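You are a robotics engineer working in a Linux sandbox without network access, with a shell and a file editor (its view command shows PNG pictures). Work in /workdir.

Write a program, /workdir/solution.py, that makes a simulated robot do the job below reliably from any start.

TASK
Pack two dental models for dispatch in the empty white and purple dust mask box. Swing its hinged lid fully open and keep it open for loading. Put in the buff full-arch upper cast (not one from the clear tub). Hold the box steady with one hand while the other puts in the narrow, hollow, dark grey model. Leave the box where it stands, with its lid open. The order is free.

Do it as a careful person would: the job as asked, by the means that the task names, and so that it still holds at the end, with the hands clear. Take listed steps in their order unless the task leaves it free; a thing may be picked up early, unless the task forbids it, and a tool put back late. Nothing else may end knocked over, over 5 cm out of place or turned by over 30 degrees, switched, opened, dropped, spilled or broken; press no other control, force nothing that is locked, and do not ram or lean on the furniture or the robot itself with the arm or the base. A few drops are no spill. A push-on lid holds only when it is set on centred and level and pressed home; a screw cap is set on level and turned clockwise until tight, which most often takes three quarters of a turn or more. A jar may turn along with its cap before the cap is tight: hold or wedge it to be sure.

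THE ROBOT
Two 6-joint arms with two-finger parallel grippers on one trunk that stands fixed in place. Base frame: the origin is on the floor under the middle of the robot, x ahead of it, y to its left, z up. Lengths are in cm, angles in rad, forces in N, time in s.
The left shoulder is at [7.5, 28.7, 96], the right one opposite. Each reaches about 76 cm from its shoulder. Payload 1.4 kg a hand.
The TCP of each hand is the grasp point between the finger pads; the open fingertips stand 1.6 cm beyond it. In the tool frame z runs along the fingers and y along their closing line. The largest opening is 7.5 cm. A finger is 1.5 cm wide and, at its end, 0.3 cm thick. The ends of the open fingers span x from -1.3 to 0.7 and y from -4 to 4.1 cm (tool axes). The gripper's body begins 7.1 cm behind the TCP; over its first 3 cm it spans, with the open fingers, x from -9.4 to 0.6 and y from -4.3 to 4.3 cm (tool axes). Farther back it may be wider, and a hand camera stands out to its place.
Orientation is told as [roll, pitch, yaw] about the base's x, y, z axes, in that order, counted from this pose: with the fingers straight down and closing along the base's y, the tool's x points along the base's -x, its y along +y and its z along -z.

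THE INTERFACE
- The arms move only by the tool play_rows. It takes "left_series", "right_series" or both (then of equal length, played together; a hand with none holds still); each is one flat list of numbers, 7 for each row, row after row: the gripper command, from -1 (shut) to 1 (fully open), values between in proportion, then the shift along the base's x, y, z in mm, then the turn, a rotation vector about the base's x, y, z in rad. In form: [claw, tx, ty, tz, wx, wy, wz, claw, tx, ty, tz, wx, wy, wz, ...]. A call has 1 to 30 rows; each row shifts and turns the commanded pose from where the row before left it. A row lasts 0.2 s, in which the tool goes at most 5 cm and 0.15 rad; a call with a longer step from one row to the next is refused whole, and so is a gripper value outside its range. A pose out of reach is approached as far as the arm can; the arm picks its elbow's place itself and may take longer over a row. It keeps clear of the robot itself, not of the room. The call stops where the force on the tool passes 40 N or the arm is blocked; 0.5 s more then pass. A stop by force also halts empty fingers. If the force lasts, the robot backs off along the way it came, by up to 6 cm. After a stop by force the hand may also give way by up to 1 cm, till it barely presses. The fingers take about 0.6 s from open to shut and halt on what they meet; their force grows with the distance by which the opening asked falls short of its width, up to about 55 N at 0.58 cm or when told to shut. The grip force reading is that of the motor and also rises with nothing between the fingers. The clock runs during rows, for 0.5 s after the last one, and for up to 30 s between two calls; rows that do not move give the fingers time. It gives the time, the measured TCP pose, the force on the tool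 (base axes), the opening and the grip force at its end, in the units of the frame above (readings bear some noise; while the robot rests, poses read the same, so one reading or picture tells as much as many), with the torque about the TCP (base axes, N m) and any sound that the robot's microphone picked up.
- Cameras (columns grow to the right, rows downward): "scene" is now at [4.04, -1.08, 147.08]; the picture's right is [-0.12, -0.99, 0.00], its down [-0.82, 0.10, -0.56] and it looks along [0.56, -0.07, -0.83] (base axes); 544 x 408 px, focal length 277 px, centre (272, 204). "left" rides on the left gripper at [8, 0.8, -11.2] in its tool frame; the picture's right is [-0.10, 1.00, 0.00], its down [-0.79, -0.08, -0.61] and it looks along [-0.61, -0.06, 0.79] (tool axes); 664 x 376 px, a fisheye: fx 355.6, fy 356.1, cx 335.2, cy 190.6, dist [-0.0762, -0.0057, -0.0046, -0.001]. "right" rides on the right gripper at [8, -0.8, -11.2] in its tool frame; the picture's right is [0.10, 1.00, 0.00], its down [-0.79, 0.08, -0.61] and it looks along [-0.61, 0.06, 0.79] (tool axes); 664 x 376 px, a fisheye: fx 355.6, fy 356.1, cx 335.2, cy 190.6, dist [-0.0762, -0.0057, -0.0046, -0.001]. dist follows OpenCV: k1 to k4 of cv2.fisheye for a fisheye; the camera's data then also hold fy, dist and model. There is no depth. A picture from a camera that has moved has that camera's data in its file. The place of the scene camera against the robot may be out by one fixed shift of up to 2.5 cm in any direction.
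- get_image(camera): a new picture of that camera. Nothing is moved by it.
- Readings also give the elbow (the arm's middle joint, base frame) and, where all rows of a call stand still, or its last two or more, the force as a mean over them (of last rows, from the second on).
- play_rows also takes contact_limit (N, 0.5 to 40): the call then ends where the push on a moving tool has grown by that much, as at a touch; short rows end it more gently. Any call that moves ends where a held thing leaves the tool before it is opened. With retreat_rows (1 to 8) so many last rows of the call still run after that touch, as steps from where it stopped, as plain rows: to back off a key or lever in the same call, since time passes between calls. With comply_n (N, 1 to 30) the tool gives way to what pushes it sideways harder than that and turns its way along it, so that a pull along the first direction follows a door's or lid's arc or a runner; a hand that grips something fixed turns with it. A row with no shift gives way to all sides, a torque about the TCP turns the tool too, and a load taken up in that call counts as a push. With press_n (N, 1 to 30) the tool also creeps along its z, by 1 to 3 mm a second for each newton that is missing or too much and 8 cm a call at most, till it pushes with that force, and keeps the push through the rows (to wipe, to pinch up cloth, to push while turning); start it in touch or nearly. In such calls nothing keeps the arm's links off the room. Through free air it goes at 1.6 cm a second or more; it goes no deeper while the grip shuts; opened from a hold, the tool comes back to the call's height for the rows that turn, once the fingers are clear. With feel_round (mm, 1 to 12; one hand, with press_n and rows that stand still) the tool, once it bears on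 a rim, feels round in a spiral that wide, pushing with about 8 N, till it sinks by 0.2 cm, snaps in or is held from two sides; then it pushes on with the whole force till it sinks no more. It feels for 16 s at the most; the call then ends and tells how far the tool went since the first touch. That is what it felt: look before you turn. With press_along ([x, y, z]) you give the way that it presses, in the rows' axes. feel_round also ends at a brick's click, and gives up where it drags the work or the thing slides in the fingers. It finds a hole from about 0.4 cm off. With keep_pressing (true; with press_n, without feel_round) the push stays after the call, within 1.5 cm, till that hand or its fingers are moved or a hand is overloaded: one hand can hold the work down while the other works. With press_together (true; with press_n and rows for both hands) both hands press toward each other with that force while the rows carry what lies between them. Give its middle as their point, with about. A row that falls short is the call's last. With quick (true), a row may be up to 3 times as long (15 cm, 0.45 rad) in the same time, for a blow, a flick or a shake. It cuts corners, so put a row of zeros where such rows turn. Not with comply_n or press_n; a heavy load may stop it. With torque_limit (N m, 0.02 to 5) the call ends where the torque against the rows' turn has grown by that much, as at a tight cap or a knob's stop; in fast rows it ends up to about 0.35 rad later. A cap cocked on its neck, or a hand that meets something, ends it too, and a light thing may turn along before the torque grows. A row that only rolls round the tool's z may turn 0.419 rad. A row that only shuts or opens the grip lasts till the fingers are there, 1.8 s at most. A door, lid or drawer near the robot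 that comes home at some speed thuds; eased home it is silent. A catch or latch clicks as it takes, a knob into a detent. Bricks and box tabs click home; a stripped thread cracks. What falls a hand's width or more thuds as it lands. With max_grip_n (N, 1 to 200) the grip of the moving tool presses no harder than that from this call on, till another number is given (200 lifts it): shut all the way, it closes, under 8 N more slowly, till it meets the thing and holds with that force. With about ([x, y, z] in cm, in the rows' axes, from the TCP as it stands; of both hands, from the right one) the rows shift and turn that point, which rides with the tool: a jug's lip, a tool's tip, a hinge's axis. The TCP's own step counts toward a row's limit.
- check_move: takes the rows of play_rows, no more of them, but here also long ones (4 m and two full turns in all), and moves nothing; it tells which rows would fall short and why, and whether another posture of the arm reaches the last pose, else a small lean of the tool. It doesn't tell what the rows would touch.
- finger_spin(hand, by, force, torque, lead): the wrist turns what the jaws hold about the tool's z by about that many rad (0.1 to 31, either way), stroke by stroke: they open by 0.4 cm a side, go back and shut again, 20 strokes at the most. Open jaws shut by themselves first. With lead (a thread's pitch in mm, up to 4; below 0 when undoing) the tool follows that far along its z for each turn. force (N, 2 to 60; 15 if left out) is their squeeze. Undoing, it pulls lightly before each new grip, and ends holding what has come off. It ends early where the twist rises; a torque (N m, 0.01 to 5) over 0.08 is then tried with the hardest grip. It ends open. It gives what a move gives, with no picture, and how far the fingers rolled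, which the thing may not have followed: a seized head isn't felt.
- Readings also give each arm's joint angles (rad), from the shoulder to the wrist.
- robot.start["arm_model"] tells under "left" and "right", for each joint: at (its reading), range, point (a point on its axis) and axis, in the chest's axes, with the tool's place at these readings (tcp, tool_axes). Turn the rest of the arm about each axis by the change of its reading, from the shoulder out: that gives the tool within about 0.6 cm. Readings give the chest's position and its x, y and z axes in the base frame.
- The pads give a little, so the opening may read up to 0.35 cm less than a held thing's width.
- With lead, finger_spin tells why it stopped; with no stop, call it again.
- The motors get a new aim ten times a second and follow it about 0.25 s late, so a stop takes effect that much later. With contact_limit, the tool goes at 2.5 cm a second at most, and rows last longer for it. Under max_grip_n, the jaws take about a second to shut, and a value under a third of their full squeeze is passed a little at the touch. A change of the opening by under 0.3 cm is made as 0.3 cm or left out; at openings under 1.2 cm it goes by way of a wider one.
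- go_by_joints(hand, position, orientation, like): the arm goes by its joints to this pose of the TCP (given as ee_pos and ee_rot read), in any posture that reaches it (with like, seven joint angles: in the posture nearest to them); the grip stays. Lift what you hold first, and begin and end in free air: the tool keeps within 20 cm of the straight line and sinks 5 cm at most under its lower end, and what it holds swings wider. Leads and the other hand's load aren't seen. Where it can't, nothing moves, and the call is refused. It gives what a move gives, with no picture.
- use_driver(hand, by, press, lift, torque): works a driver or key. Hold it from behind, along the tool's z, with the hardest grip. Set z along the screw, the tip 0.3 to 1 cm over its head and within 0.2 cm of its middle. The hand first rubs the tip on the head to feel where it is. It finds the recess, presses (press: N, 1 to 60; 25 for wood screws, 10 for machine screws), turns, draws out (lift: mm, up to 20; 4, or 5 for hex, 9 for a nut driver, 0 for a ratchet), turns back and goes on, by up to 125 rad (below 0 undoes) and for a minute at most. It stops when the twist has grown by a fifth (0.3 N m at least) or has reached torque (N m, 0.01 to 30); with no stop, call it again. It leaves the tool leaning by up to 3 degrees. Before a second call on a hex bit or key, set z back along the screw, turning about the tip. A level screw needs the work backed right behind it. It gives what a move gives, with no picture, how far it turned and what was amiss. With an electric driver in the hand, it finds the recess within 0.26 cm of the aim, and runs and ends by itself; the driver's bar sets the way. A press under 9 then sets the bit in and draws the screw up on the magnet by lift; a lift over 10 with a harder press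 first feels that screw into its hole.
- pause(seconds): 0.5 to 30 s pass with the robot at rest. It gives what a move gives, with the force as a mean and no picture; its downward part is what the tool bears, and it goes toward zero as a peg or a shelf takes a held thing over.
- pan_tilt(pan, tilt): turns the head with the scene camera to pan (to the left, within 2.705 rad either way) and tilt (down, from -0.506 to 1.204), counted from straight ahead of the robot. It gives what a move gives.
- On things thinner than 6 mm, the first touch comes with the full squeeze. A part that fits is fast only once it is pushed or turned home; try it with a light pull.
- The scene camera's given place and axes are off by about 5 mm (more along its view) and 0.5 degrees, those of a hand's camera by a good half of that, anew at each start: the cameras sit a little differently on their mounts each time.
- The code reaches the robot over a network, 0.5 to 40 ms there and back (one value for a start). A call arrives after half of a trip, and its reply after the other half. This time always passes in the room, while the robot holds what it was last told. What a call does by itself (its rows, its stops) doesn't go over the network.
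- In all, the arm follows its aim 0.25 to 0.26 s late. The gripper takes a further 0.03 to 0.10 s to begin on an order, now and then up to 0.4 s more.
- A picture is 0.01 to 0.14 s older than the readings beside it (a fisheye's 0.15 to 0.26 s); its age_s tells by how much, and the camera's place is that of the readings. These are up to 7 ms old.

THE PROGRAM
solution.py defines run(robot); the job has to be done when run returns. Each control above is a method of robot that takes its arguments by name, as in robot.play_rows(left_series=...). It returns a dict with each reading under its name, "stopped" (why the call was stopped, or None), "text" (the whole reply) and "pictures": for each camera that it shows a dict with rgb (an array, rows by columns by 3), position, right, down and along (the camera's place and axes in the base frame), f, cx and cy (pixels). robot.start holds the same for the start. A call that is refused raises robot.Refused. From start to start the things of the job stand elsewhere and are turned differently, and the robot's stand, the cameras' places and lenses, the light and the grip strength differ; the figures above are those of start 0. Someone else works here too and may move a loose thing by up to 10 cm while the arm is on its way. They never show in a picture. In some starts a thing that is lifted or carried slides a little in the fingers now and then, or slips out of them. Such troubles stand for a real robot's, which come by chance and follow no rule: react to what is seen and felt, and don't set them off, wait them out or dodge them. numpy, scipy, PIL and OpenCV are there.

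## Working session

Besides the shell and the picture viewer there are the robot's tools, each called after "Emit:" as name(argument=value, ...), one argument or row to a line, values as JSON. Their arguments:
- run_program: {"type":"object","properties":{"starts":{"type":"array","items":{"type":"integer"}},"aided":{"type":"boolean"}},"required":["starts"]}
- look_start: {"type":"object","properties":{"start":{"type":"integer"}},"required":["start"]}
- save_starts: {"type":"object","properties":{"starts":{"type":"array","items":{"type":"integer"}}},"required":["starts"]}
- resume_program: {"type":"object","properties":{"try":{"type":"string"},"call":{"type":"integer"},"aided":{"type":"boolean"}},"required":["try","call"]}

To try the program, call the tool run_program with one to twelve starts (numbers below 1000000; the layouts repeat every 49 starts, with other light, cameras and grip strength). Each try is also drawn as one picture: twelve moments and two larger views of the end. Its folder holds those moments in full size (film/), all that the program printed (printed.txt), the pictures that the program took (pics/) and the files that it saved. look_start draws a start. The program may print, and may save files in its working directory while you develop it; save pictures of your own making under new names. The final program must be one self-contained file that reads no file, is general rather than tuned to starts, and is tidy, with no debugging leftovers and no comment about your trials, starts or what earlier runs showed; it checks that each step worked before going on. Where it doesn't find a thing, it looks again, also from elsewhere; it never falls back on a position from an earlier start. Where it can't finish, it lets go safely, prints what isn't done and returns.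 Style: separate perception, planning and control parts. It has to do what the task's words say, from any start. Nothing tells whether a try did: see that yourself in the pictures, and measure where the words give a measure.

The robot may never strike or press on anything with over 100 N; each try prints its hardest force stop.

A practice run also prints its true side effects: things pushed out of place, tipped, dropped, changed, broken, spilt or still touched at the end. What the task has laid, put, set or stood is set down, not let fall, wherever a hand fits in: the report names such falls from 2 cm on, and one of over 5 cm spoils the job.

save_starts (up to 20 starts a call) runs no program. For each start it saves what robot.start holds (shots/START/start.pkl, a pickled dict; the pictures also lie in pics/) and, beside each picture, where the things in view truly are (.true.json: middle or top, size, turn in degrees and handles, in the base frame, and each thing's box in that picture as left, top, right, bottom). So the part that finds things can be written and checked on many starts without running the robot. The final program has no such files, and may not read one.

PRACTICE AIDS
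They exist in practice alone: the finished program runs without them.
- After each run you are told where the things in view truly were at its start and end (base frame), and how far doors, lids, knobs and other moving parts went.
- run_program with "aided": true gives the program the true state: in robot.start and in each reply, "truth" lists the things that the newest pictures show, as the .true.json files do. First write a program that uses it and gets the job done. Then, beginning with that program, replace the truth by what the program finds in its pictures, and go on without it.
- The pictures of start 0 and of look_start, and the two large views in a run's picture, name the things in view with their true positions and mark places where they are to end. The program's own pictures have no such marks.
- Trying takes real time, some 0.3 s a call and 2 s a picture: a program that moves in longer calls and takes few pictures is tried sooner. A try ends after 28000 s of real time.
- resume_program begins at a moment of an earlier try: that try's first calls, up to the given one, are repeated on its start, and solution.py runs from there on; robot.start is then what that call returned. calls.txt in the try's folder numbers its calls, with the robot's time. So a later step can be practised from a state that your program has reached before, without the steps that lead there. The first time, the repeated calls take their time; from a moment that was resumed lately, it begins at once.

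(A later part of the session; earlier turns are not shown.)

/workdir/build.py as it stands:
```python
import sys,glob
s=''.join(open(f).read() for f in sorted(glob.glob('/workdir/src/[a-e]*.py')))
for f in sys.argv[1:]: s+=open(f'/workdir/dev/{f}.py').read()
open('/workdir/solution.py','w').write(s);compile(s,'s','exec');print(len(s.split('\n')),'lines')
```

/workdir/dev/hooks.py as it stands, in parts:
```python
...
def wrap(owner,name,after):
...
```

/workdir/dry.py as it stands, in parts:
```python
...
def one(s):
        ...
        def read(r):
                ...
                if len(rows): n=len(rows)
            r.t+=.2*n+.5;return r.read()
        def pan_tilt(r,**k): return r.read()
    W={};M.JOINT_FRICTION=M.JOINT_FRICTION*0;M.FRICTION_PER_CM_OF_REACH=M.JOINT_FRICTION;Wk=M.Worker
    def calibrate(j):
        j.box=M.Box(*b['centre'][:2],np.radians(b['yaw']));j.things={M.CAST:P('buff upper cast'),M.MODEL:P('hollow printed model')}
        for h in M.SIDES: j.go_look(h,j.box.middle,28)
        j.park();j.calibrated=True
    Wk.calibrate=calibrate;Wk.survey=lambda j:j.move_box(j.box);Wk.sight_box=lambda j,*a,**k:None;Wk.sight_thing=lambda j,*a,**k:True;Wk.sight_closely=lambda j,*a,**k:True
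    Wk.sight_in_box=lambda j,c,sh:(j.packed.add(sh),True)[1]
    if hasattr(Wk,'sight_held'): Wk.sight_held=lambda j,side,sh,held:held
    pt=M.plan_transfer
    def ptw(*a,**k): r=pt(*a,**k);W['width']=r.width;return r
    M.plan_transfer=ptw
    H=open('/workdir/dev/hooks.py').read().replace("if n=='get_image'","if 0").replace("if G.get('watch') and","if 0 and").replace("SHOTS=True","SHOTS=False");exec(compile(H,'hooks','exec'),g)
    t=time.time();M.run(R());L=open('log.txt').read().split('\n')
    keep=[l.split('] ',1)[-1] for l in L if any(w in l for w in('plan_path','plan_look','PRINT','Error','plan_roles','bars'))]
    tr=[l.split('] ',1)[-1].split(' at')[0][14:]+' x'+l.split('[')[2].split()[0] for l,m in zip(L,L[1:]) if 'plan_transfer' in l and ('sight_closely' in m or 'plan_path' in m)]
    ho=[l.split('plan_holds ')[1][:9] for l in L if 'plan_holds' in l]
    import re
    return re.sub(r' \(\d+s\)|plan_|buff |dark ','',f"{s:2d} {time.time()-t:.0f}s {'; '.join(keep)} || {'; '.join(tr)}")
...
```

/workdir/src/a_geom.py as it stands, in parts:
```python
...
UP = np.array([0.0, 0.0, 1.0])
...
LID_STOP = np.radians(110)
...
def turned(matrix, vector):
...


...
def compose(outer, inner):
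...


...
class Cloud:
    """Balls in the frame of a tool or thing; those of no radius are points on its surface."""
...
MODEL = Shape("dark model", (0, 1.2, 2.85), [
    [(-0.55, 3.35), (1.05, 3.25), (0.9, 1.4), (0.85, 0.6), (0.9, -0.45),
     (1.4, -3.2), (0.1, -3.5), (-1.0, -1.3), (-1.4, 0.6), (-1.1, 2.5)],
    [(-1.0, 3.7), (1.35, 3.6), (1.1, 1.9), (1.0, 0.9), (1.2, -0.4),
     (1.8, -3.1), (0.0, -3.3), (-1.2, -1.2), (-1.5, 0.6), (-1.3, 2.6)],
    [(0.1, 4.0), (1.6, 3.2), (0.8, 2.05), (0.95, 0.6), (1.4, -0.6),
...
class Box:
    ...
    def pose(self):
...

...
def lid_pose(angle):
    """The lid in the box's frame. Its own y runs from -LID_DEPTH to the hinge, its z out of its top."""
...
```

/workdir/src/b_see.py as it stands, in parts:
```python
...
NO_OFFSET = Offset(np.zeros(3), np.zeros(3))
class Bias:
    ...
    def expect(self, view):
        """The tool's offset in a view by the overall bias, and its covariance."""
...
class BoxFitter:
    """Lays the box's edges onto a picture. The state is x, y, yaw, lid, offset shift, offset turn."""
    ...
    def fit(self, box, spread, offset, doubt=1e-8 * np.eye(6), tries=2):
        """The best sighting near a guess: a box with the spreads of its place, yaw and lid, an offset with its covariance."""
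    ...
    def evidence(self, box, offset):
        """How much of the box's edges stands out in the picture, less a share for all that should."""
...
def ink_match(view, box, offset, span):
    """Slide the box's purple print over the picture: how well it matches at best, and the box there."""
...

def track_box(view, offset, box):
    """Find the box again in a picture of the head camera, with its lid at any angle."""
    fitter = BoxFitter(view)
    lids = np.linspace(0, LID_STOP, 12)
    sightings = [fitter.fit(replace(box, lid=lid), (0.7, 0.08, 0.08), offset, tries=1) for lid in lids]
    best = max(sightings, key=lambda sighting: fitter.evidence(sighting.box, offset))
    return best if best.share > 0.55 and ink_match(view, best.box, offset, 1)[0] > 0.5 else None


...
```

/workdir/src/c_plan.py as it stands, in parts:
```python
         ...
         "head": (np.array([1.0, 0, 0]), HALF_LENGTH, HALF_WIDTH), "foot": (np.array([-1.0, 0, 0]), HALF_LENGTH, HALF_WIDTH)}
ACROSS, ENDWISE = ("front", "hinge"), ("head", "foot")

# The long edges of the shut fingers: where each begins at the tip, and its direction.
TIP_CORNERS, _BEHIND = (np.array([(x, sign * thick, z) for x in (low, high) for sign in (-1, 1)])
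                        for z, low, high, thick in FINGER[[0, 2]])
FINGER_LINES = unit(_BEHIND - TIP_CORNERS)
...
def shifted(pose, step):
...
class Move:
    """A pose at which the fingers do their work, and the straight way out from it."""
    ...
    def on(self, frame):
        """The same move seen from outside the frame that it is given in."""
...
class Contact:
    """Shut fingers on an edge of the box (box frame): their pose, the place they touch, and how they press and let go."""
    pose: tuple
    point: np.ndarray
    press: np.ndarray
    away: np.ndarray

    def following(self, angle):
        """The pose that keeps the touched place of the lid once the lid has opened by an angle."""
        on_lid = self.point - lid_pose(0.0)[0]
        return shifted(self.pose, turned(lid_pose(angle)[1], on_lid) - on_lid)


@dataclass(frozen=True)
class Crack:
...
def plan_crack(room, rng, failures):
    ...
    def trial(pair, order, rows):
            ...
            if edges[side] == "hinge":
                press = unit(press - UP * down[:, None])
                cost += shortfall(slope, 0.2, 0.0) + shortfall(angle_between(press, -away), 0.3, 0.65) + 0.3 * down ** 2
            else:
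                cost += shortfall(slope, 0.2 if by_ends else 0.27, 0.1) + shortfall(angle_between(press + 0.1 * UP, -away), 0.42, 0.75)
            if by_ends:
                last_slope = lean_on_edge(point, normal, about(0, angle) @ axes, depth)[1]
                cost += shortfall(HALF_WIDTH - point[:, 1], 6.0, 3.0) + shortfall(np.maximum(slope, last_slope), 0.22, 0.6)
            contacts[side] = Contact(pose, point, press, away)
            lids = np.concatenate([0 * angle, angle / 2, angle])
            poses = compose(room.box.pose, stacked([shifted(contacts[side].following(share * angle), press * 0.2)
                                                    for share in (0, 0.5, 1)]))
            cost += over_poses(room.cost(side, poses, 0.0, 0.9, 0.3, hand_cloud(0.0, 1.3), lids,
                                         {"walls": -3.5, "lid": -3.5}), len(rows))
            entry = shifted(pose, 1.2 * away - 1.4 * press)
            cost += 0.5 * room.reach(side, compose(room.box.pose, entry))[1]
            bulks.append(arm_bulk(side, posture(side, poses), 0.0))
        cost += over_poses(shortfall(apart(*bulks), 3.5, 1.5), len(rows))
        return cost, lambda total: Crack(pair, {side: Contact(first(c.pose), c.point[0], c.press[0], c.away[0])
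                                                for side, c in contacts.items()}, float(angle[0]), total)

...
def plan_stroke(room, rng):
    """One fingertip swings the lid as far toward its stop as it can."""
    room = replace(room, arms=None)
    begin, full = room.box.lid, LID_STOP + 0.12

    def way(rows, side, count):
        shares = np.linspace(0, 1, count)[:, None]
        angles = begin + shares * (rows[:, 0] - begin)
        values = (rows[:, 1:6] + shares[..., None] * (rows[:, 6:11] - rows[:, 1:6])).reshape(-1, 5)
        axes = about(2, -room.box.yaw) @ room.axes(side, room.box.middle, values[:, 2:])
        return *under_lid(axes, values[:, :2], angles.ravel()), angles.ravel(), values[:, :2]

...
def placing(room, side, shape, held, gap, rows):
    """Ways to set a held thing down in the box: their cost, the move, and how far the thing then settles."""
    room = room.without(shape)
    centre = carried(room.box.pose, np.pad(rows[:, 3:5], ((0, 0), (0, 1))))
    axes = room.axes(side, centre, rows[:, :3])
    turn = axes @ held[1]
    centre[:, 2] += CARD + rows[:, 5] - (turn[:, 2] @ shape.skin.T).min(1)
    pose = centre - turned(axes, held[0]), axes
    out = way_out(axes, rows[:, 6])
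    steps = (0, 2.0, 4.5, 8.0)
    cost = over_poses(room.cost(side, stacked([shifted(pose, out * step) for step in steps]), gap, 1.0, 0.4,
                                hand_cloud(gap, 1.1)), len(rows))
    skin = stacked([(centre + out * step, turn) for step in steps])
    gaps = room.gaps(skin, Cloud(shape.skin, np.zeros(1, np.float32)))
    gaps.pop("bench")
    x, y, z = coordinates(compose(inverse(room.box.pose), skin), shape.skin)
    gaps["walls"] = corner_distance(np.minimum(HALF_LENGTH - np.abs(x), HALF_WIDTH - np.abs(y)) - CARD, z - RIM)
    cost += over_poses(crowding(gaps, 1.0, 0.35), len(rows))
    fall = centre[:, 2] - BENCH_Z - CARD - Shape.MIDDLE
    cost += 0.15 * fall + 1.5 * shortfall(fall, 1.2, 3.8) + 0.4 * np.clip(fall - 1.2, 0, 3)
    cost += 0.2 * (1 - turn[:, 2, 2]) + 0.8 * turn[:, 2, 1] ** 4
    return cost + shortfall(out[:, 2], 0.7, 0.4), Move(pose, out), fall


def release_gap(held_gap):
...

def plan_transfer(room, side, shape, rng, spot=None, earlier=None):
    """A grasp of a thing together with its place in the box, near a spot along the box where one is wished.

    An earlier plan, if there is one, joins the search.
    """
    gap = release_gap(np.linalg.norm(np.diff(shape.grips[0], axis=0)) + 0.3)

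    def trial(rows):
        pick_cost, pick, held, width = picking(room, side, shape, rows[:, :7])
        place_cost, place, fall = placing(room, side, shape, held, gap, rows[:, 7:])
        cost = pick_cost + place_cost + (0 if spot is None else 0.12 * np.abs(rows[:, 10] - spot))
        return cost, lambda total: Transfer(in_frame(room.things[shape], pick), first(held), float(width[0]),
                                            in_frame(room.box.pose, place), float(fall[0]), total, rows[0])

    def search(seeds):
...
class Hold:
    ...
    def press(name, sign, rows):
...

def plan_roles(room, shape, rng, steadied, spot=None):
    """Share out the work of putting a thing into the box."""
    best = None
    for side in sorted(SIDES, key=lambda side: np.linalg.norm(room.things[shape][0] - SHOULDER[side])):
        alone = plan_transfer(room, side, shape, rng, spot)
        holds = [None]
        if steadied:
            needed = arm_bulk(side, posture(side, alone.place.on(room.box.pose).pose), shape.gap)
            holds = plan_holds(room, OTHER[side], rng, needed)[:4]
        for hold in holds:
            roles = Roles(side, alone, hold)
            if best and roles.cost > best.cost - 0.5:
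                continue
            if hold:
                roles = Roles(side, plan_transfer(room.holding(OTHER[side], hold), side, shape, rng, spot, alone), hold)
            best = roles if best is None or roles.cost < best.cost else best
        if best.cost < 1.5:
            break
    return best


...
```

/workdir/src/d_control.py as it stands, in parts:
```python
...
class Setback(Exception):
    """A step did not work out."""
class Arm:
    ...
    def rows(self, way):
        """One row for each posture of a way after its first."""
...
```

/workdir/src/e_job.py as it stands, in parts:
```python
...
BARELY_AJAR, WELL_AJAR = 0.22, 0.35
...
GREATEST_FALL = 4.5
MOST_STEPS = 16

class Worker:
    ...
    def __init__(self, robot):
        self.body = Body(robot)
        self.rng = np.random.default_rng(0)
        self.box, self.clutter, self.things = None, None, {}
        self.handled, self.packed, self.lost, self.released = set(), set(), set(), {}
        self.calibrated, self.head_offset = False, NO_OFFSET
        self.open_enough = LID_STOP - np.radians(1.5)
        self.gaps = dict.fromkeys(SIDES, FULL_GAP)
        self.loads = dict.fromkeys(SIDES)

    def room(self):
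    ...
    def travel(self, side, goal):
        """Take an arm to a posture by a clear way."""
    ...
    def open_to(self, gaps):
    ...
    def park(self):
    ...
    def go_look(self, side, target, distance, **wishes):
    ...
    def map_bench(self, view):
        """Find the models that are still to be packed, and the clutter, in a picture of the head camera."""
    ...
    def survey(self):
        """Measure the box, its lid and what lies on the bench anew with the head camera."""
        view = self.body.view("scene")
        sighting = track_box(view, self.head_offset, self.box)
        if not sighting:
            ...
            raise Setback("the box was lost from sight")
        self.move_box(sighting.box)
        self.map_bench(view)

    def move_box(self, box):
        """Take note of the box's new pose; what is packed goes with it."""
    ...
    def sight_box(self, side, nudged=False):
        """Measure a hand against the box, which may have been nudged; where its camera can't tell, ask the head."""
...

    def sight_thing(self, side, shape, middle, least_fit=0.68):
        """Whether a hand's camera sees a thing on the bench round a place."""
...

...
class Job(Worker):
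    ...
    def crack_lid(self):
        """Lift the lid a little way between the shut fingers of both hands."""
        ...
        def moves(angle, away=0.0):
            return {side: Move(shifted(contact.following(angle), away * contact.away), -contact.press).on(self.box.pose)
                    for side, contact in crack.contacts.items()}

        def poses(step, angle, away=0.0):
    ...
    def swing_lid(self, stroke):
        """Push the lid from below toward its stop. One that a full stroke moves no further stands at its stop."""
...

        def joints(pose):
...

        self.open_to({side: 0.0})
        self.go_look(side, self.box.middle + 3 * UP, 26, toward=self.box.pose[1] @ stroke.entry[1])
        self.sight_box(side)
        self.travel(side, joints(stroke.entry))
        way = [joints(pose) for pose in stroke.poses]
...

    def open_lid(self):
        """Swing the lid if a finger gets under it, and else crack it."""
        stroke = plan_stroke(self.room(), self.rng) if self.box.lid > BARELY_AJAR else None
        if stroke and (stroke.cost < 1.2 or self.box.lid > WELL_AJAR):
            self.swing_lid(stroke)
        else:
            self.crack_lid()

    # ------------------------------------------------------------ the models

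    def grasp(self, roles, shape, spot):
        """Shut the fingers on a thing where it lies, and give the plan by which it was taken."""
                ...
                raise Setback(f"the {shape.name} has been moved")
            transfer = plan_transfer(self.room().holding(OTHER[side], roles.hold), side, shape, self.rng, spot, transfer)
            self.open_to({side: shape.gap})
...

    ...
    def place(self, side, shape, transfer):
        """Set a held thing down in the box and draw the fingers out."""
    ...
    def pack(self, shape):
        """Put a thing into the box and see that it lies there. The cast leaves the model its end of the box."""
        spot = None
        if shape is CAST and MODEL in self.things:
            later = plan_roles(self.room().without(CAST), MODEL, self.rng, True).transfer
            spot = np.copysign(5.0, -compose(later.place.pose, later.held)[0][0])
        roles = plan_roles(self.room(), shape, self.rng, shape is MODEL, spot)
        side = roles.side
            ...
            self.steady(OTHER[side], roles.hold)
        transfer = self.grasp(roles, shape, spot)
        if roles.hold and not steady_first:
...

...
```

View /workdir/v/b.png

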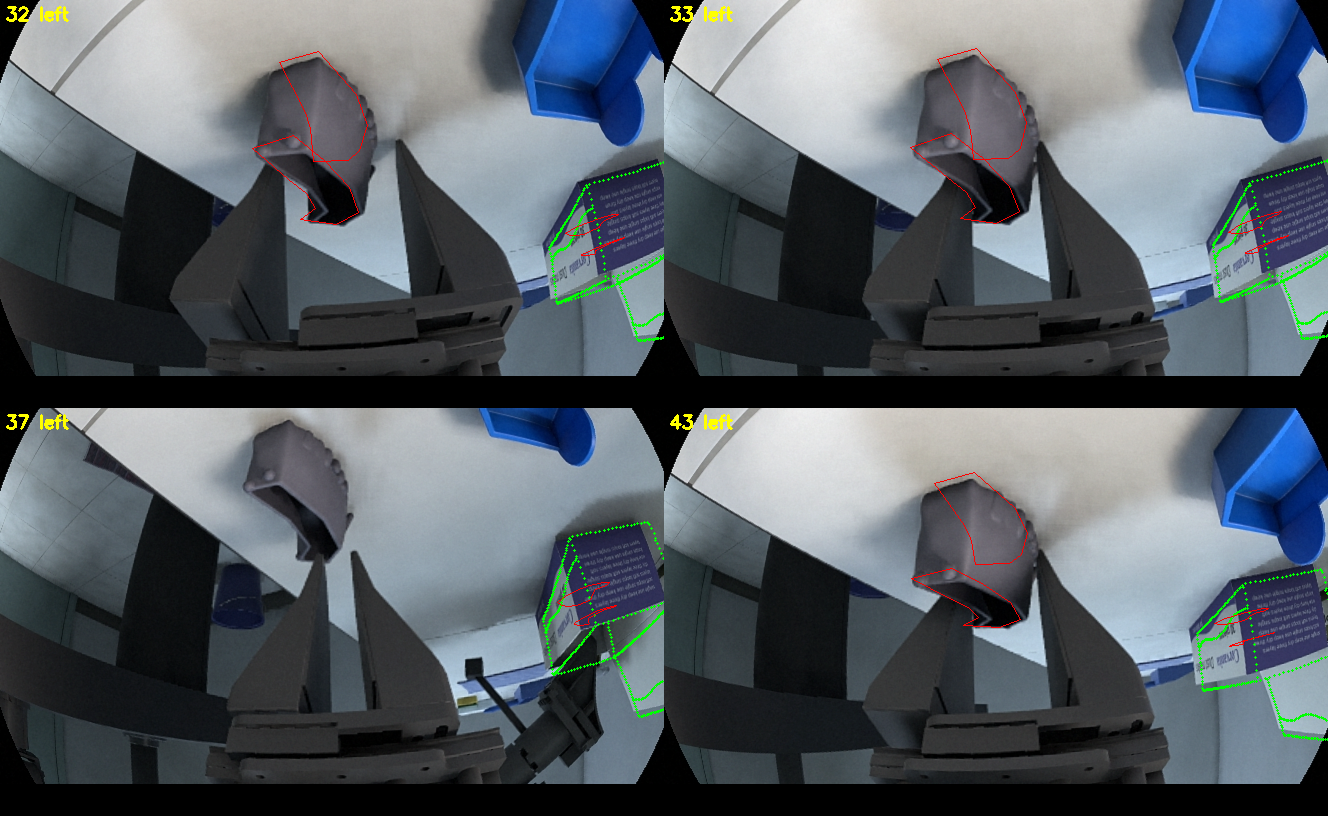

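```bash
cd /workdir && python - <<'E'
def sub(f,*pairs):
    s=open(f).read()
    for a,b in pairs:
        assert s.count(a)==1,(f,a,s.count(a));s=s.replace(a,b)
    open(f,'w').write(s)
sub('src/b_see.py',
('''def track_box(view, offset, box):
    """Find the box again in a picture of the head camera, with its lid at any angle."""
    fitter = BoxFitter(view)
    lids = np.linspace(0, LID_STOP, 12)
    sightings = [fitter.fit(replace(box, lid=lid), (0.7, 0.08, 0.08), offset, tries=1) for lid in lids]
    best = max(sightings, key=lambda sighting: fitter.evidence(sighting.box, offset))
    return best if best.share > 0.55 and ink_match(view, best.box, offset, 1)[0] > 0.5 else None
''','''LID_GUESSES = np.linspace(0, LID_STOP, 12)


def track_box(view, offset, box):
    """Find the box again in a picture of the head camera, with its lid at any angle."""
    fitter = BoxFitter(view)

    def ink(sighting):
        return ink_match(view, sighting.box, offset, 1)[0]

    sightings = [fitter.fit(replace(box, lid=lid), (0.7, 0.08, 0.08), offset, tries=1) for lid in LID_GUESSES]
    best = max(sightings, key=lambda s: fitter.evidence(s.box, offset) + 30 * ink(s) + 0.035 * s.support * s.share)
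    return best if best.share > 0.55 and ink(best) > 0.5 else None


def lid_angle(view, prior, overview, head_offset, box):
    """The angle that a hand's and the head's pictures bear out together; from one side alone, two can look alike."""
    close, far = BoxFitter(view), BoxFitter(overview)
    sightings = [close.fit(replace(box, lid=lid), (0.01, 0.001, 0.08), *prior, 1) for lid in LID_GUESSES]
    return max(sightings, key=lambda s: close.evidence(s.box, s.offset) + far.evidence(s.box, head_offset)).box.lid
'''))
sub('src/c_plan.py',
('''ACROSS, ENDWISE = ("front", "hinge"), ("head", "foot")
''','''ACROSS, ENDWISE = ("front", "hinge"), ("head", "foot")

# A lid that is squeezed endwise creeps down in the fingers, so they rise more steeply than its arc.
LIFT_GAIN = {ACROSS: np.ones(3), ENDWISE: np.array([1.0, 0.55, 1.3])}
'''),
('''    away: np.ndarray

    def following(self, angle):
        """The pose that keeps the touched place of the lid once the lid has opened by an angle."""
        on_lid = self.point - lid_pose(0.0)[0]
        return shifted(self.pose, turned(lid_pose(angle)[1], on_lid) - on_lid)
''','''    away: np.ndarray
    gain: np.ndarray

    def following(self, begin, angle):
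        """The pose of fingers that have met the lid at one angle and taken it along to another."""
        shut = self.point - lid_pose(0.0)[0]
        met, taken = (turned(lid_pose(lid)[1], shut) for lid in (begin, angle))
        return shifted(self.pose, met - shut + self.gain * (taken - met))
'''),
("Contact(pose, point, press, away)\n","Contact(pose, point, press, away, LIFT_GAIN[pair])\n"),
("contacts[side].following(share * angle)","contacts[side].following(0.0, share * angle)"),
("c.press[0], c.away[0])","c.press[0], c.away[0], c.gain)"),
("begin, full = room.box.lid, LID_STOP + 0.12","begin, full = room.box.lid, LID_STOP + 0.16"),
('''    gaps = room.gaps(skin, Cloud(shape.skin, np.zeros(1, np.float32)))
''','''    cloud = Cloud(shape.skin, np.zeros(1, np.float32))
    gaps = room.gaps(skin, cloud)
'''),
('''    cost += 0.2 * (1 - turn[:, 2, 2]) + 0.8 * turn[:, 2, 1] ** 4
''','''    cost += 0.2 * (1 - turn[:, 2, 2]) + 0.8 * turn[:, 2, 1] ** 4
    settled = room.gaps((centre - UP * fall[:, None], turn), cloud)
    cost += sum(0.8 * np.clip(0.6 - settled[other].min(1), 0, 1.2) for other in room.things)
'''),
('''        cost = pick_cost + place_cost + (0 if spot is None else 0.12 * np.abs(rows[:, 10] - spot))
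''','''        cost = pick_cost + place_cost
        if end:
            cost += 0.12 * np.abs(end * rows[:, 10] - 5.0) + 0.4 * np.maximum(2.5 - end * rows[:, 10], 0)
'''),
('''def plan_transfer(room, side, shape, rng, spot=None, earlier=None):
    """A grasp of a thing together with its place in the box, near a spot along the box where one is wished.
''','''def plan_transfer(room, side, shape, rng, end=0, earlier=None):
    """A grasp of a thing together with its place in the box, toward one end of it (1 or -1) where that is wished.
'''),
("def plan_roles(room, shape, rng, steadied, spot=None):","def plan_roles(room, shape, rng, steadied, end=0):"),
("plan_transfer(room, side, shape, rng, spot)\n","plan_transfer(room, side, shape, rng, end)\n"),
("side, shape, rng, spot, alone), hold)","side, shape, rng, end, alone), hold)"),
)
sub('src/e_job.py',
("MOST_STEPS = 16","MOST_STEPS = 24"),
("self.calibrated, self.head_offset = False, NO_OFFSET","self.calibrated, self.head_offset, self.overview = False, NO_OFFSET, None"),
('''        self.move_box(sighting.box)
        self.map_bench(view)

    def move_box''','''        self.overview = view
        self.move_box(sighting.box)
        self.map_bench(view)

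    def move_box'''),
('''    def sight_thing(self, side, shape, middle''','''    def sight_lid(self, side):
        view = self.body.view(side)
        angle = lid_angle(view, self.body.biases[side].expect(view), self.overview, self.head_offset, self.box)
        self.box = replace(self.box, lid=angle)
        self.sight_box(side)

    def sight_thing(self, side, shape, middle'''),
('''            return {side: Move(shifted(contact.following(angle), away * contact.away), -contact.press).on(self.box.pose)
                    for side, contact in crack.contacts.items()}
''','''            return {side: Move(shifted(contact.following(self.box.lid, angle), away * contact.away),
                               -contact.press).on(self.box.pose) for side, contact in crack.contacts.items()}
'''),
('''        self.open_to({side: 0.0})
        self.go_look(side, self.box.middle + 3 * UP, 26, toward=self.box.pose[1] @ stroke.entry[1])
        self.sight_box(side)
        self.travel(side, joints(stroke.entry))''','''        self.travel(side, joints(stroke.entry))'''),
('''        """Swing the lid if a finger gets under it, and else crack it."""
        stroke = plan_stroke(self.room(), self.rng) if self.box.lid > BARELY_AJAR else None
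        if stroke and (stroke.cost < 1.2 or self.box.lid > WELL_AJAR):
            self.swing_lid(stroke)
        else:
            self.crack_lid()
''','''        """Swing the lid if a finger gets under it and a close look bears out its angle, and else crack it."""
        for _ in range(3):
            angle = self.box.lid
            stroke = plan_stroke(self.room(), self.rng) if angle > BARELY_AJAR else None
            if not stroke or (stroke.cost > 1.2 and angle < WELL_AJAR):
                return self.crack_lid()
            self.open_to({stroke.side: 0.0})
            self.go_look(stroke.side, self.box.middle + 3 * UP, 26, toward=self.box.pose[1] @ stroke.entry[1])
            self.sight_lid(stroke.side)
            if abs(self.box.lid - angle) < 0.08:
                return self.swing_lid(stroke)
            self.park()
        raise Setback("the cameras do not agree on the lid")
'''),
("def grasp(self, roles, shape, spot):","def grasp(self, roles, shape, end):"),
("side, shape, self.rng, spot, transfer)","side, shape, self.rng, end, transfer)"),
("        spot = None\n","        end = 0\n"),
("spot = np.copysign(5.0, -compose(later.place.pose, later.held)[0][0])","end = -np.sign(compose(later.place.pose, later.held)[0][0])"),
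("shape is MODEL, spot)","shape is MODEL, end)"),
("self.grasp(roles, shape, spot)","self.grasp(roles, shape, end)"),
)
sub('dry.py',("Wk.sight_box=lambda j,*a,**k:None;","Wk.sight_box=Wk.sight_lid=lambda j,*a,**k:None;"))
open('dev/hooks.py','a').write('''wrap(None,'lid_angle',lambda r,*a:f"{np.degrees(r):.0f}")\n''')
open('edit.py','w').write('''def sub(f,*pairs):
    s=open(f).read()
    for a,b in pairs:
        assert s.count(a)==1,(f,a,s.count(a));s=s.replace(a,b)
    open(f,'w').write(s)
''')
E
export OMP_NUM_THREADS=1 OPENBLAS_NUM_THREADS=1; timeout 570 python dry.py 1 13 31 12
```

```text
 1 102s roles model l 0.8 pinch 0.2; roles cast r 1.5 ; roles model l 0.8 pinch 0.2 || r cast 1.49 fall 1.8 x2.6; l model 0.65 fall 1.1 x-3.3
13 208s roles model l 2.3 pinch 0.1; roles cast r 2.0 ; roles model l 2.2 pinch 0.4 || r cast 1.90 fall 2.1 x2.; l model 1.82 fall 2.3 x-3.6
31 76s roles model l 0.9 pinch 0.1; roles cast r 1.8 ; roles model l 0.9 pinch 0.1 || r cast 1.72 fall 2.1 x2.6; l model 0.88 fall 1.7 x-4.6
12 203s roles model r 11.1 press 6.5; roles cast r 3.5 ; roles model r 11.1 press 6.5; path l cost 90.8; bars_the_holder STEADY FIRST; path l cost 1.1; path l cost 1.1 || r cast 3.38 fall 3.3 x-2.7; r model 4.64 fall 2.9 x3.6
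```

```bash
cd /workdir && python build.py hooks
```

```text
2413 lines
```

Emit:
run_program(
  starts=[49,71,84,85,86,87,88,73,68,109,108,110],
  aided=true,
)

```text
start 49: the program ran to its end; ended at 780 s after 229 calls; force stops 0; side effects: print hollow is still touched; mask box top is still touched; mask box top lid is still touched; picture: runs/030_start49/film.png
truly, at the start (base frame, cm): dust mask box lid middle [63.0, -5.0, 80.9], turned to -0.0 degrees (shut 0.0, open 110.0); buff upper cast middle [55.6, -20.5, 75.4], turned 138.0 degrees; dust mask box middle [63.0, -5.0, 77.4], turned 156.0 degrees; hollow printed model middle [64.1, 18.3, 75.4], turned 158.0 degrees; small base former middle [59.2, 28.7, 75.6], turned -90.0 degrees
truly, at the end (base frame, cm): dust mask box lid middle [58.0, -13.1, 85.1], turned to 109.9 degrees (shut 0.0, open 110.0); dust mask box middle [61.4, -7.8, 77.4], turned 147.0 degrees; hollow printed model middle [63.9, -2.3, 82.3], turned 180.0 degrees; pumice jar lid middle [84.0, -1.0, 81.1], turned -90.0 degrees; pumice jar middle [84.0, -1.0, 77.7], turned -90.0 degrees; separator bottle cap middle [93.5, 15.0, 86.6], turned -90.0 degrees; separator bottle middle [93.5, 15.0, 80.5], turned -90.0 degrees; yellow cast scrap middle [69.5, 32.4, 77.8], turned -130.0 degrees; yellow upper cast middle [68.5, 33.3, 75.7], turned 33.0 degrees; yellow cast scrap middle [67.8, 34.5, 77.4], turned -121.0 degrees; white cast scrap middle [64.2, 35.6, 76.7], turned -66.0 degrees; blue impression tray middle [70.1, 37.1, 78.2], turned 139.0 degrees; clear tub middle [70.4, 36.5, 77.4], turned -148.0 degrees; yellow cast scrap middle [75.2, 35.4, 75.4], turned -147.0 degrees; yellow cast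 scrap middle [67.2, 39.4, 77.2], turned -146.0 degrees; yellow cast scrap middle [69.1, 39.4, 78.4], turned -157.0 degrees
truly, parts that move: dust mask box lid turns from 0 (shut) to 110 (open) degrees: -0 at the start, -0 to 110 on the way, 109.9 at the end; collet ring turns from 0 (shut) to 60 (open) degrees: 0 at the start, 0 to 0 on the way, 0 at the end
Setback: stopped in row 6 (right hand): the held thing left the tool; the commanded pose is now the measured one
Setback: the fingers did not shut well on the buff cast
Setback: an arm fell short of its aim
Setback: no clear way for the left arm
Setback: no clear way for the left arm
Setback: no clear way for the left arm
Setback: no clear way for the left arm
Setback: no clear way for the left arm
Setback: no clear way for the left arm
Setback: no clear way for the left arm
Setback: no clear way for the left arm
Setback: no clear way for the left arm
Setback: no clear way for the left arm
Setback: no clear way for the left arm
Setback: no clear way for the left arm
Setback: no clear way for the left arm
Setback: no clear way for the left arm
Setback: no clear way for the left arm
Setback: no clear way for the left arm
Setback: no clear way for the left arm
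Not done: put in the dark model

start 71: the program ran to its end; ended at 1116 s after 280 calls; force stops 0; side effects: none; picture: runs/030_start71/film.png
truly, at the start (base frame, cm): dust mask box lid middle [64.1, 7.5, 80.9], turned to -0.0 degrees (shut 0.0, open 110.0); buff upper cast middle [50.0, -11.7, 75.4], turned 122.0 degrees; dust mask box middle [64.1, 7.5, 77.4], turned 160.0 degrees; hollow printed model middle [48.5, 27.4, 75.4], turned 176.0 degrees; small base former middle [59.2, 33.7, 75.6], turned -90.0 degrees
truly, at the end (base frame, cm): dust mask box lid middle [62.6, 1.6, 85.1], turned to 110.0 degrees (shut 0.0, open 110.0); buff upper cast middle [50.0, -11.7, 75.4], turned 122.0 degrees; dust mask box middle [64.4, 7.6, 77.4], turned 163.0 degrees; hollow printed model middle [48.5, 27.4, 75.4], turned 176.0 degrees
truly, parts that move: dust mask box lid turns from 0 (shut) to 110 (open) degrees: -0 at the start, -0 to 110 on the way, 110 at the end
Not done: put in the buff cast
Not done: put in the dark model

start 84: the program ran to its end; ended at 386 s after 123 calls; force stops 0; side effects: none; picture: runs/030_start84/film.png
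truly, at the start (base frame, cm): dust mask box lid middle [56.5, -2.8, 80.9], turned to -0.0 degrees (shut 0.0, open 110.0); buff upper cast middle [63.9, -20.7, 75.4], turned 60.0 degrees; dust mask box middle [56.5, -2.8, 77.4], turned -39.0 degrees; hollow printed model middle [48.3, 16.5, 75.4], turned 12.0 degrees
truly, at the end (base frame, cm): dust mask box lid middle [60.7, 2.1, 85.1], turned to 110.0 degrees (shut 0.0, open 110.0); buff upper cast middle [58.5, -4.7, 75.8], turned 126.0 degrees; dust mask box middle [56.8, -2.9, 77.4], turned -38.0 degrees; hollow printed model middle [52.8, -1.9, 75.8], turned -120.0 degrees; handpiece middle [53.4, 54.8, 75.3], turned 53.0 degrees
truly, parts that move: dust mask box lid turns from 0 (shut) to 110 (open) degrees: -0 at the start, -0 to 110 on the way, 110 at the end; collet ring turns from 0 (shut) to 60 (open) degrees: 0 at the start, 0 to 0 on the way, 0 at the end

start 85: the program ran to its end; ended at 404 s after 126 calls; force stops 0; side effects: none; picture: runs/030_start85/film.png
truly, at the start (base frame, cm): dust mask box lid middle [61.9, -0.1, 80.9], turned to -0.0 degrees (shut 0.0, open 110.0); buff upper cast middle [50.1, -28.4, 75.4], turned 26.0 degrees; dust mask box middle [61.9, -0.1, 77.4], turned 61.0 degrees; hollow printed model middle [38.1, 11.7, 75.4], turned 71.0 degrees; small base former middle [54.2, 28.7, 75.6], turned -90.0 degrees
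truly, at the end (base frame, cm): dust mask box lid middle [56.7, 3.6, 85.1], turned to 110.0 degrees (shut 0.0, open 110.0); dust mask box middle [61.9, 0.0, 77.4], turned 55.0 degrees; hollow printed model middle [59.0, -3.4, 75.8], turned 41.0 degrees; handpiece middle [48.4, 54.8, 75.3], turned 53.0 degrees; collet ring middle [48.8, 54.4, 75.3], turned to 0.0 degrees (shut 0.0, open 60.0)
truly, parts that move: dust mask box lid turns from 0 (shut) to 110 (open) degrees: -0 at the start, -0 to 110 on the way, 110 at the end; collet ring turns from 0 (shut) to 60 (open) degrees: 0 at the start, 0 to 0 on the way, 0 at the end

start 86: the program ran to its end; ended at 485 s after 158 calls; force stops 0; side effects: none; picture: runs/030_start86/film.png
truly, at the start (base frame, cm): dust mask box lid middle [51.8, 1.7, 80.9], turned to -0.0 degrees (shut 0.0, open 110.0); buff upper cast middle [47.1, -30.6, 75.4], turned -177.0 degrees; dust mask box middle [51.8, 1.7, 77.4], turned 104.0 degrees; hollow printed model middle [44.5, 24.0, 75.4], turned 95.0 degrees; small base former middle [54.2, 28.7, 75.6], turned -90.0 degrees; white cast scrap middle [59.2, 35.6, 76.7], turned -66.0 degrees
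truly, at the end (base frame, cm): dust mask box lid middle [45.5, 0.1, 85.1], turned to 110.0 degrees (shut 0.0, open 110.0); buff upper cast middle [52.3, -0.9, 75.8], turned 76.0 degrees; dust mask box middle [51.6, 1.7, 77.4], turned 105.0 degrees; hollow printed model middle [50.0, 5.7, 75.8], turned 16.0 degrees; handpiece middle [48.4, 54.8, 75.3], turned 53.0 degrees; collet ring middle [48.8, 54.4, 75.3], turned to 0.0 degrees (shut 0.0, open 60.0)
truly, parts that move: dust mask box lid turns from 0 (shut) to 110 (open) degrees: -0 at the start, -0 to 110 on the way, 110 at the end; collet ring turns from 0 (shut) to 60 (open) degrees: 0 at the start, 0 to 0 on the way, 0 at the end
Setback: the buff cast has been moved

start 87: the program ran to its end; ended at 416 s after 128 calls; force stops 0; side effects: none; picture: runs/030_start87/film.png
truly, at the start (base frame, cm): dust mask box lid middle [64.1, 7.2, 80.9], turned to -0.0 degrees (shut 0.0, open 110.0); buff upper cast middle [47.9, -11.4, 75.4], turned 133.0 degrees; dust mask box middle [64.1, 7.2, 77.4], turned 0.0 degrees; hollow printed model middle [55.2, 17.8, 75.4], turned -112.0 degrees; small base former middle [54.2, 28.7, 75.6], turned -90.0 degrees; white cast scrap middle [59.2, 35.6, 76.7], turned -66.0 degrees
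truly, at the end (base frame, cm): dust mask box lid middle [64.5, 13.8, 85.1], turned to 110.0 degrees (shut 0.0, open 110.0); buff upper cast middle [61.7, 8.8, 75.8], turned -174.0 degrees; dust mask box middle [64.7, 7.6, 77.4], turned 1.0 degrees; hollow printed model middle [67.7, 5.4, 75.8], turned -94.0 degrees; handpiece middle [48.4, 54.8, 75.3], turned 53.0 degrees; collet ring middle [48.8, 54.4, 75.3], turned to 0.0 degrees (shut 0.0, open 60.0)
truly, parts that move: dust mask box lid turns from 0 (shut) to 110 (open) degrees: -0 at the start, -0 to 110 on the way, 110 at the end; collet ring turns from 0 (shut) to 60 (open) degrees: 0 at the start, 0 to 0 on the way, 0 at the end

start 88: the program ran to its end; ended at 399 s after 125 calls; force stops 0; side effects: none; picture: runs/030_start88/film.png
truly, at the start (base frame, cm): dust mask box lid middle [56.7, -1.2, 80.9], turned to -0.0 degrees (shut 0.0, open 110.0); buff upper cast middle [35.3, -12.7, 75.4], turned -108.0 degrees; dust mask box middle [56.7, -1.2, 77.4], turned -103.0 degrees; hollow printed model middle [36.6, 20.0, 75.4], turned 46.0 degrees; small base former middle [49.2, 28.8, 75.6], turned -90.0 degrees; white cast scrap middle [54.2, 35.6, 76.7], turned -66.0 degrees; yellow cast scrap middle [57.8, 34.5, 77.4], turned -121.0 degrees; yellow cast scrap middle [59.5, 32.4, 77.8], turned -130.0 degrees; yellow upper cast middle [58.5, 33.3, 75.7], turned 33.0 degrees; blue impression tray middle [60.1, 37.1, 78.2], turned 139.0 degrees; yellow cast scrap middle [57.2, 39.4, 77.2], turned -146.0 degrees; yellow cast scrap middle [59.1, 39.4, 78.4], turned -157.0 degrees; clear tub middle [60.4, 36.5, 77.4], turned -148.0 degrees
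truly, at the end (base frame, cm): dust mask box lid middle [62.6, -2.7, 85.1], turned to 110.0 degrees (shut 0.0, open 110.0); buff upper cast middle [56.1, -4.8, 75.8], turned -153.0 degrees; dust mask box middle [56.5, -1.4, 77.4], turned -102.0 degrees; hollow printed model middle [57.7, 2.7, 75.8], turned 38.0 degrees; handpiece middle [43.4, 54.8, 75.3], turned 53.0 degrees; collet ring middle [43.8, 54.4, 75.3], turned to 0.0 degrees (shut 0.0, open 60.0); microfibre cloth middle [50.2, -52.2, 74.3], its own corners [[37.8, -41.5, 74.3], [39.2, -63.8, 74.4], [61.9, -62.5, 74.3], [60.4, -40.2, 74.4]], 100% lying open
truly, parts that move: dust mask box lid turns from 0 (shut) to 110 (open) degrees: -0 at the start, -0 to 110 on the way, 110 at the end; collet ring turns from 0 (shut) to 60 (open) degrees: 0 at the start, 0 to 0 on the way, 0 at the end

start 73: the program ran to its end; ended at 416 s after 123 calls; force stops 0; side effects: none; picture: runs/030_start73/film.png
truly, at the start (base frame, cm): dust mask box lid middle [65.4, 2.3, 80.9], turned to -0.0 degrees (shut 0.0, open 110.0); buff upper cast middle [53.3, -30.1, 75.4], turned 29.0 degrees; dust mask box middle [65.4, 2.3, 77.4], turned 66.0 degrees; hollow printed model middle [55.5, 18.1, 75.4], turned -172.0 degrees
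truly, at the end (base frame, cm): dust mask box lid middle [60.0, 5.0, 85.1], turned to 110.0 degrees (shut 0.0, open 110.0); buff upper cast middle [65.0, 0.0, 75.8], turned 51.0 degrees; dust mask box middle [65.5, 2.0, 77.4], turned 62.0 degrees; hollow printed model middle [67.6, 5.3, 75.8], turned -112.0 degrees
truly, parts that move: dust mask box lid turns from 0 (shut) to 110 (open) degrees: -0 at the start, -0 to 110 on the way, 110 at the end; collet ring turns from 0 (shut) to 60 (open) degrees: 0 at the start, 0 to 0 on the way, 0 at the end

start 68: the program ran to its end; ended at 671 s after 199 calls; force stops 0; side effects: none; picture: runs/030_start68/film.png
truly, at the start (base frame, cm): dust mask box lid middle [64.0, -4.4, 80.9], turned to -0.0 degrees (shut 0.0, open 110.0); buff upper cast middle [47.3, -26.5, 75.4], turned -153.0 degrees; dust mask box middle [64.0, -4.4, 77.4], turned 121.0 degrees; hollow printed model middle [52.2, 11.8, 75.4], turned -169.0 degrees; small base former middle [54.2, 28.7, 75.6], turned -90.0 degrees
truly, at the end (base frame, cm): dust mask box lid middle [57.5, -8.1, 85.1], turned to 109.9 degrees (shut 0.0, open 110.0); buff upper cast middle [60.5, -0.2, 75.8], turned 129.0 degrees; dust mask box middle [62.3, -3.9, 77.4], turned 131.0 degrees; hollow printed model middle [63.2, -5.2, 75.8], turned 129.0 degrees; handpiece middle [48.4, 54.8, 75.3], turned 53.0 degrees; collet ring middle [48.8, 54.4, 75.3], turned to 0.0 degrees (shut 0.0, open 60.0)
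truly, parts that move: dust mask box lid turns from 0 (shut) to 110 (open) degrees: -0 at the start, -0 to 110 on the way, 109.9 at the end; collet ring turns from 0 (shut) to 60 (open) degrees: 0 at the start, 0 to 0 on the way, 0 at the end
Setback: the buff cast has been moved
Setback: something is in the way of the right hand
Setback: stopped in row 7 (left hand): the held thing left the tool; the commanded pose is now the measured one

start 109: the program ran to its end; ended at 644 s after 180 calls; force stops 0; side effects: none; picture: runs/030_start109/film.png
truly, at the start (base frame, cm): dust mask box lid middle [67.0, 8.6, 80.9], turned to -0.0 degrees (shut 0.0, open 110.0); buff upper cast middle [46.1, -14.1, 75.4], turned 113.0 degrees; dust mask box middle [67.0, 8.6, 77.4], turned 81.0 degrees; hollow printed model middle [48.7, 22.6, 75.4], turned 172.0 degrees; small base former middle [54.2, 33.7, 75.6], turned -90.0 degrees
truly, at the end (base frame, cm): dust mask box lid middle [60.9, 11.3, 85.1], turned to 109.6 degrees (shut 0.0, open 110.0); buff upper cast middle [66.4, 7.9, 75.8], turned -153.0 degrees; dust mask box middle [67.0, 10.1, 77.4], turned 79.0 degrees; hollow printed model middle [66.5, 15.5, 75.7], turned -161.0 degrees; handpiece middle [48.4, 59.8, 75.3], turned 53.0 degrees; collet ring middle [48.8, 59.4, 75.3], turned to 0.0 degrees (shut 0.0, open 60.0)
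truly, parts that move: dust mask box lid turns from 0 (shut) to 110 (open) degrees: -0 at the start, -0 to 110 on the way, 109.6 at the end; collet ring turns from 0 (shut) to 60 (open) degrees: 0 at the start, 0 to 0 on the way, 0 at the end
Setback: something is in the way of the right hand

start 108: the program ran to its end; ended at 416 s after 129 calls; force stops 0; side effects: none; picture: runs/030_start108/film.png
truly, at the start (base frame, cm): dust mask box lid middle [68.9, 1.1, 80.9], turned to -0.0 degrees (shut 0.0, open 110.0); buff upper cast middle [49.3, -6.6, 75.4], turned -1.0 degrees; dust mask box middle [68.9, 1.1, 77.4], turned 93.0 degrees; hollow printed model middle [48.8, 11.3, 75.4], turned 138.0 degrees
truly, at the end (base frame, cm): dust mask box lid middle [61.9, 0.8, 85.1], turned to 110.0 degrees (shut 0.0, open 110.0); buff upper cast middle [68.5, 2.9, 75.8], turned 23.0 degrees; dust mask box middle [68.1, 1.6, 77.4], turned 97.0 degrees; hollow printed model middle [68.1, 8.8, 78.1], turned -165.0 degrees; handpiece middle [48.4, 59.8, 75.3], turned 53.0 degrees; collet ring middle [48.8, 59.4, 75.3], turned to 0.0 degrees (shut 0.0, open 60.0)
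truly, parts that move: dust mask box lid turns from 0 (shut) to 110 (open) degrees: -0 at the start, -0 to 110 on the way, 110 at the end; collet ring turns from 0 (shut) to 60 (open) degrees: 0 at the start, 0 to 0 on the way, 0 at the end
Setback: an arm fell short of its aim

start 110: the program ran to its end; ended at 453 s after 147 calls; force stops 0; side effects: none; picture: runs/030_start110/film.png
truly, at the start (base frame, cm): dust mask box lid middle [62.9, -4.1, 80.9], turned to -0.0 degrees (shut 0.0, open 110.0); buff upper cast middle [44.8, -15.9, 75.4], turned -65.0 degrees; dust mask box middle [62.9, -4.1, 77.4], turned 33.0 degrees; hollow printed model middle [42.4, 9.5, 75.4], turned -120.0 degrees; small base former middle [54.2, 23.7, 75.6], turned -90.0 degrees
truly, at the end (base frame, cm): dust mask box lid middle [59.4, 1.7, 85.1], turned to 110.0 degrees (shut 0.0, open 110.0); buff upper cast middle [60.5, -4.0, 75.8], turned -126.0 degrees; dust mask box middle [63.3, -3.3, 77.4], turned 38.0 degrees; hollow printed model middle [67.2, 0.4, 75.8], turned 2.0 degrees; handpiece middle [48.4, 49.8, 75.3], turned 53.0 degrees; collet ring middle [48.8, 49.4, 75.3], turned to 0.0 degrees (shut 0.0, open 60.0)
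truly, parts that move: dust mask box lid turns from 0 (shut) to 110 (open) degrees: -0 at the start, -0 to 110 on the way, 110 at the end; collet ring turns from 0 (shut) to 60 (open) degrees: 0 at the start, 0 to 0 on the way, 0 at the end
```

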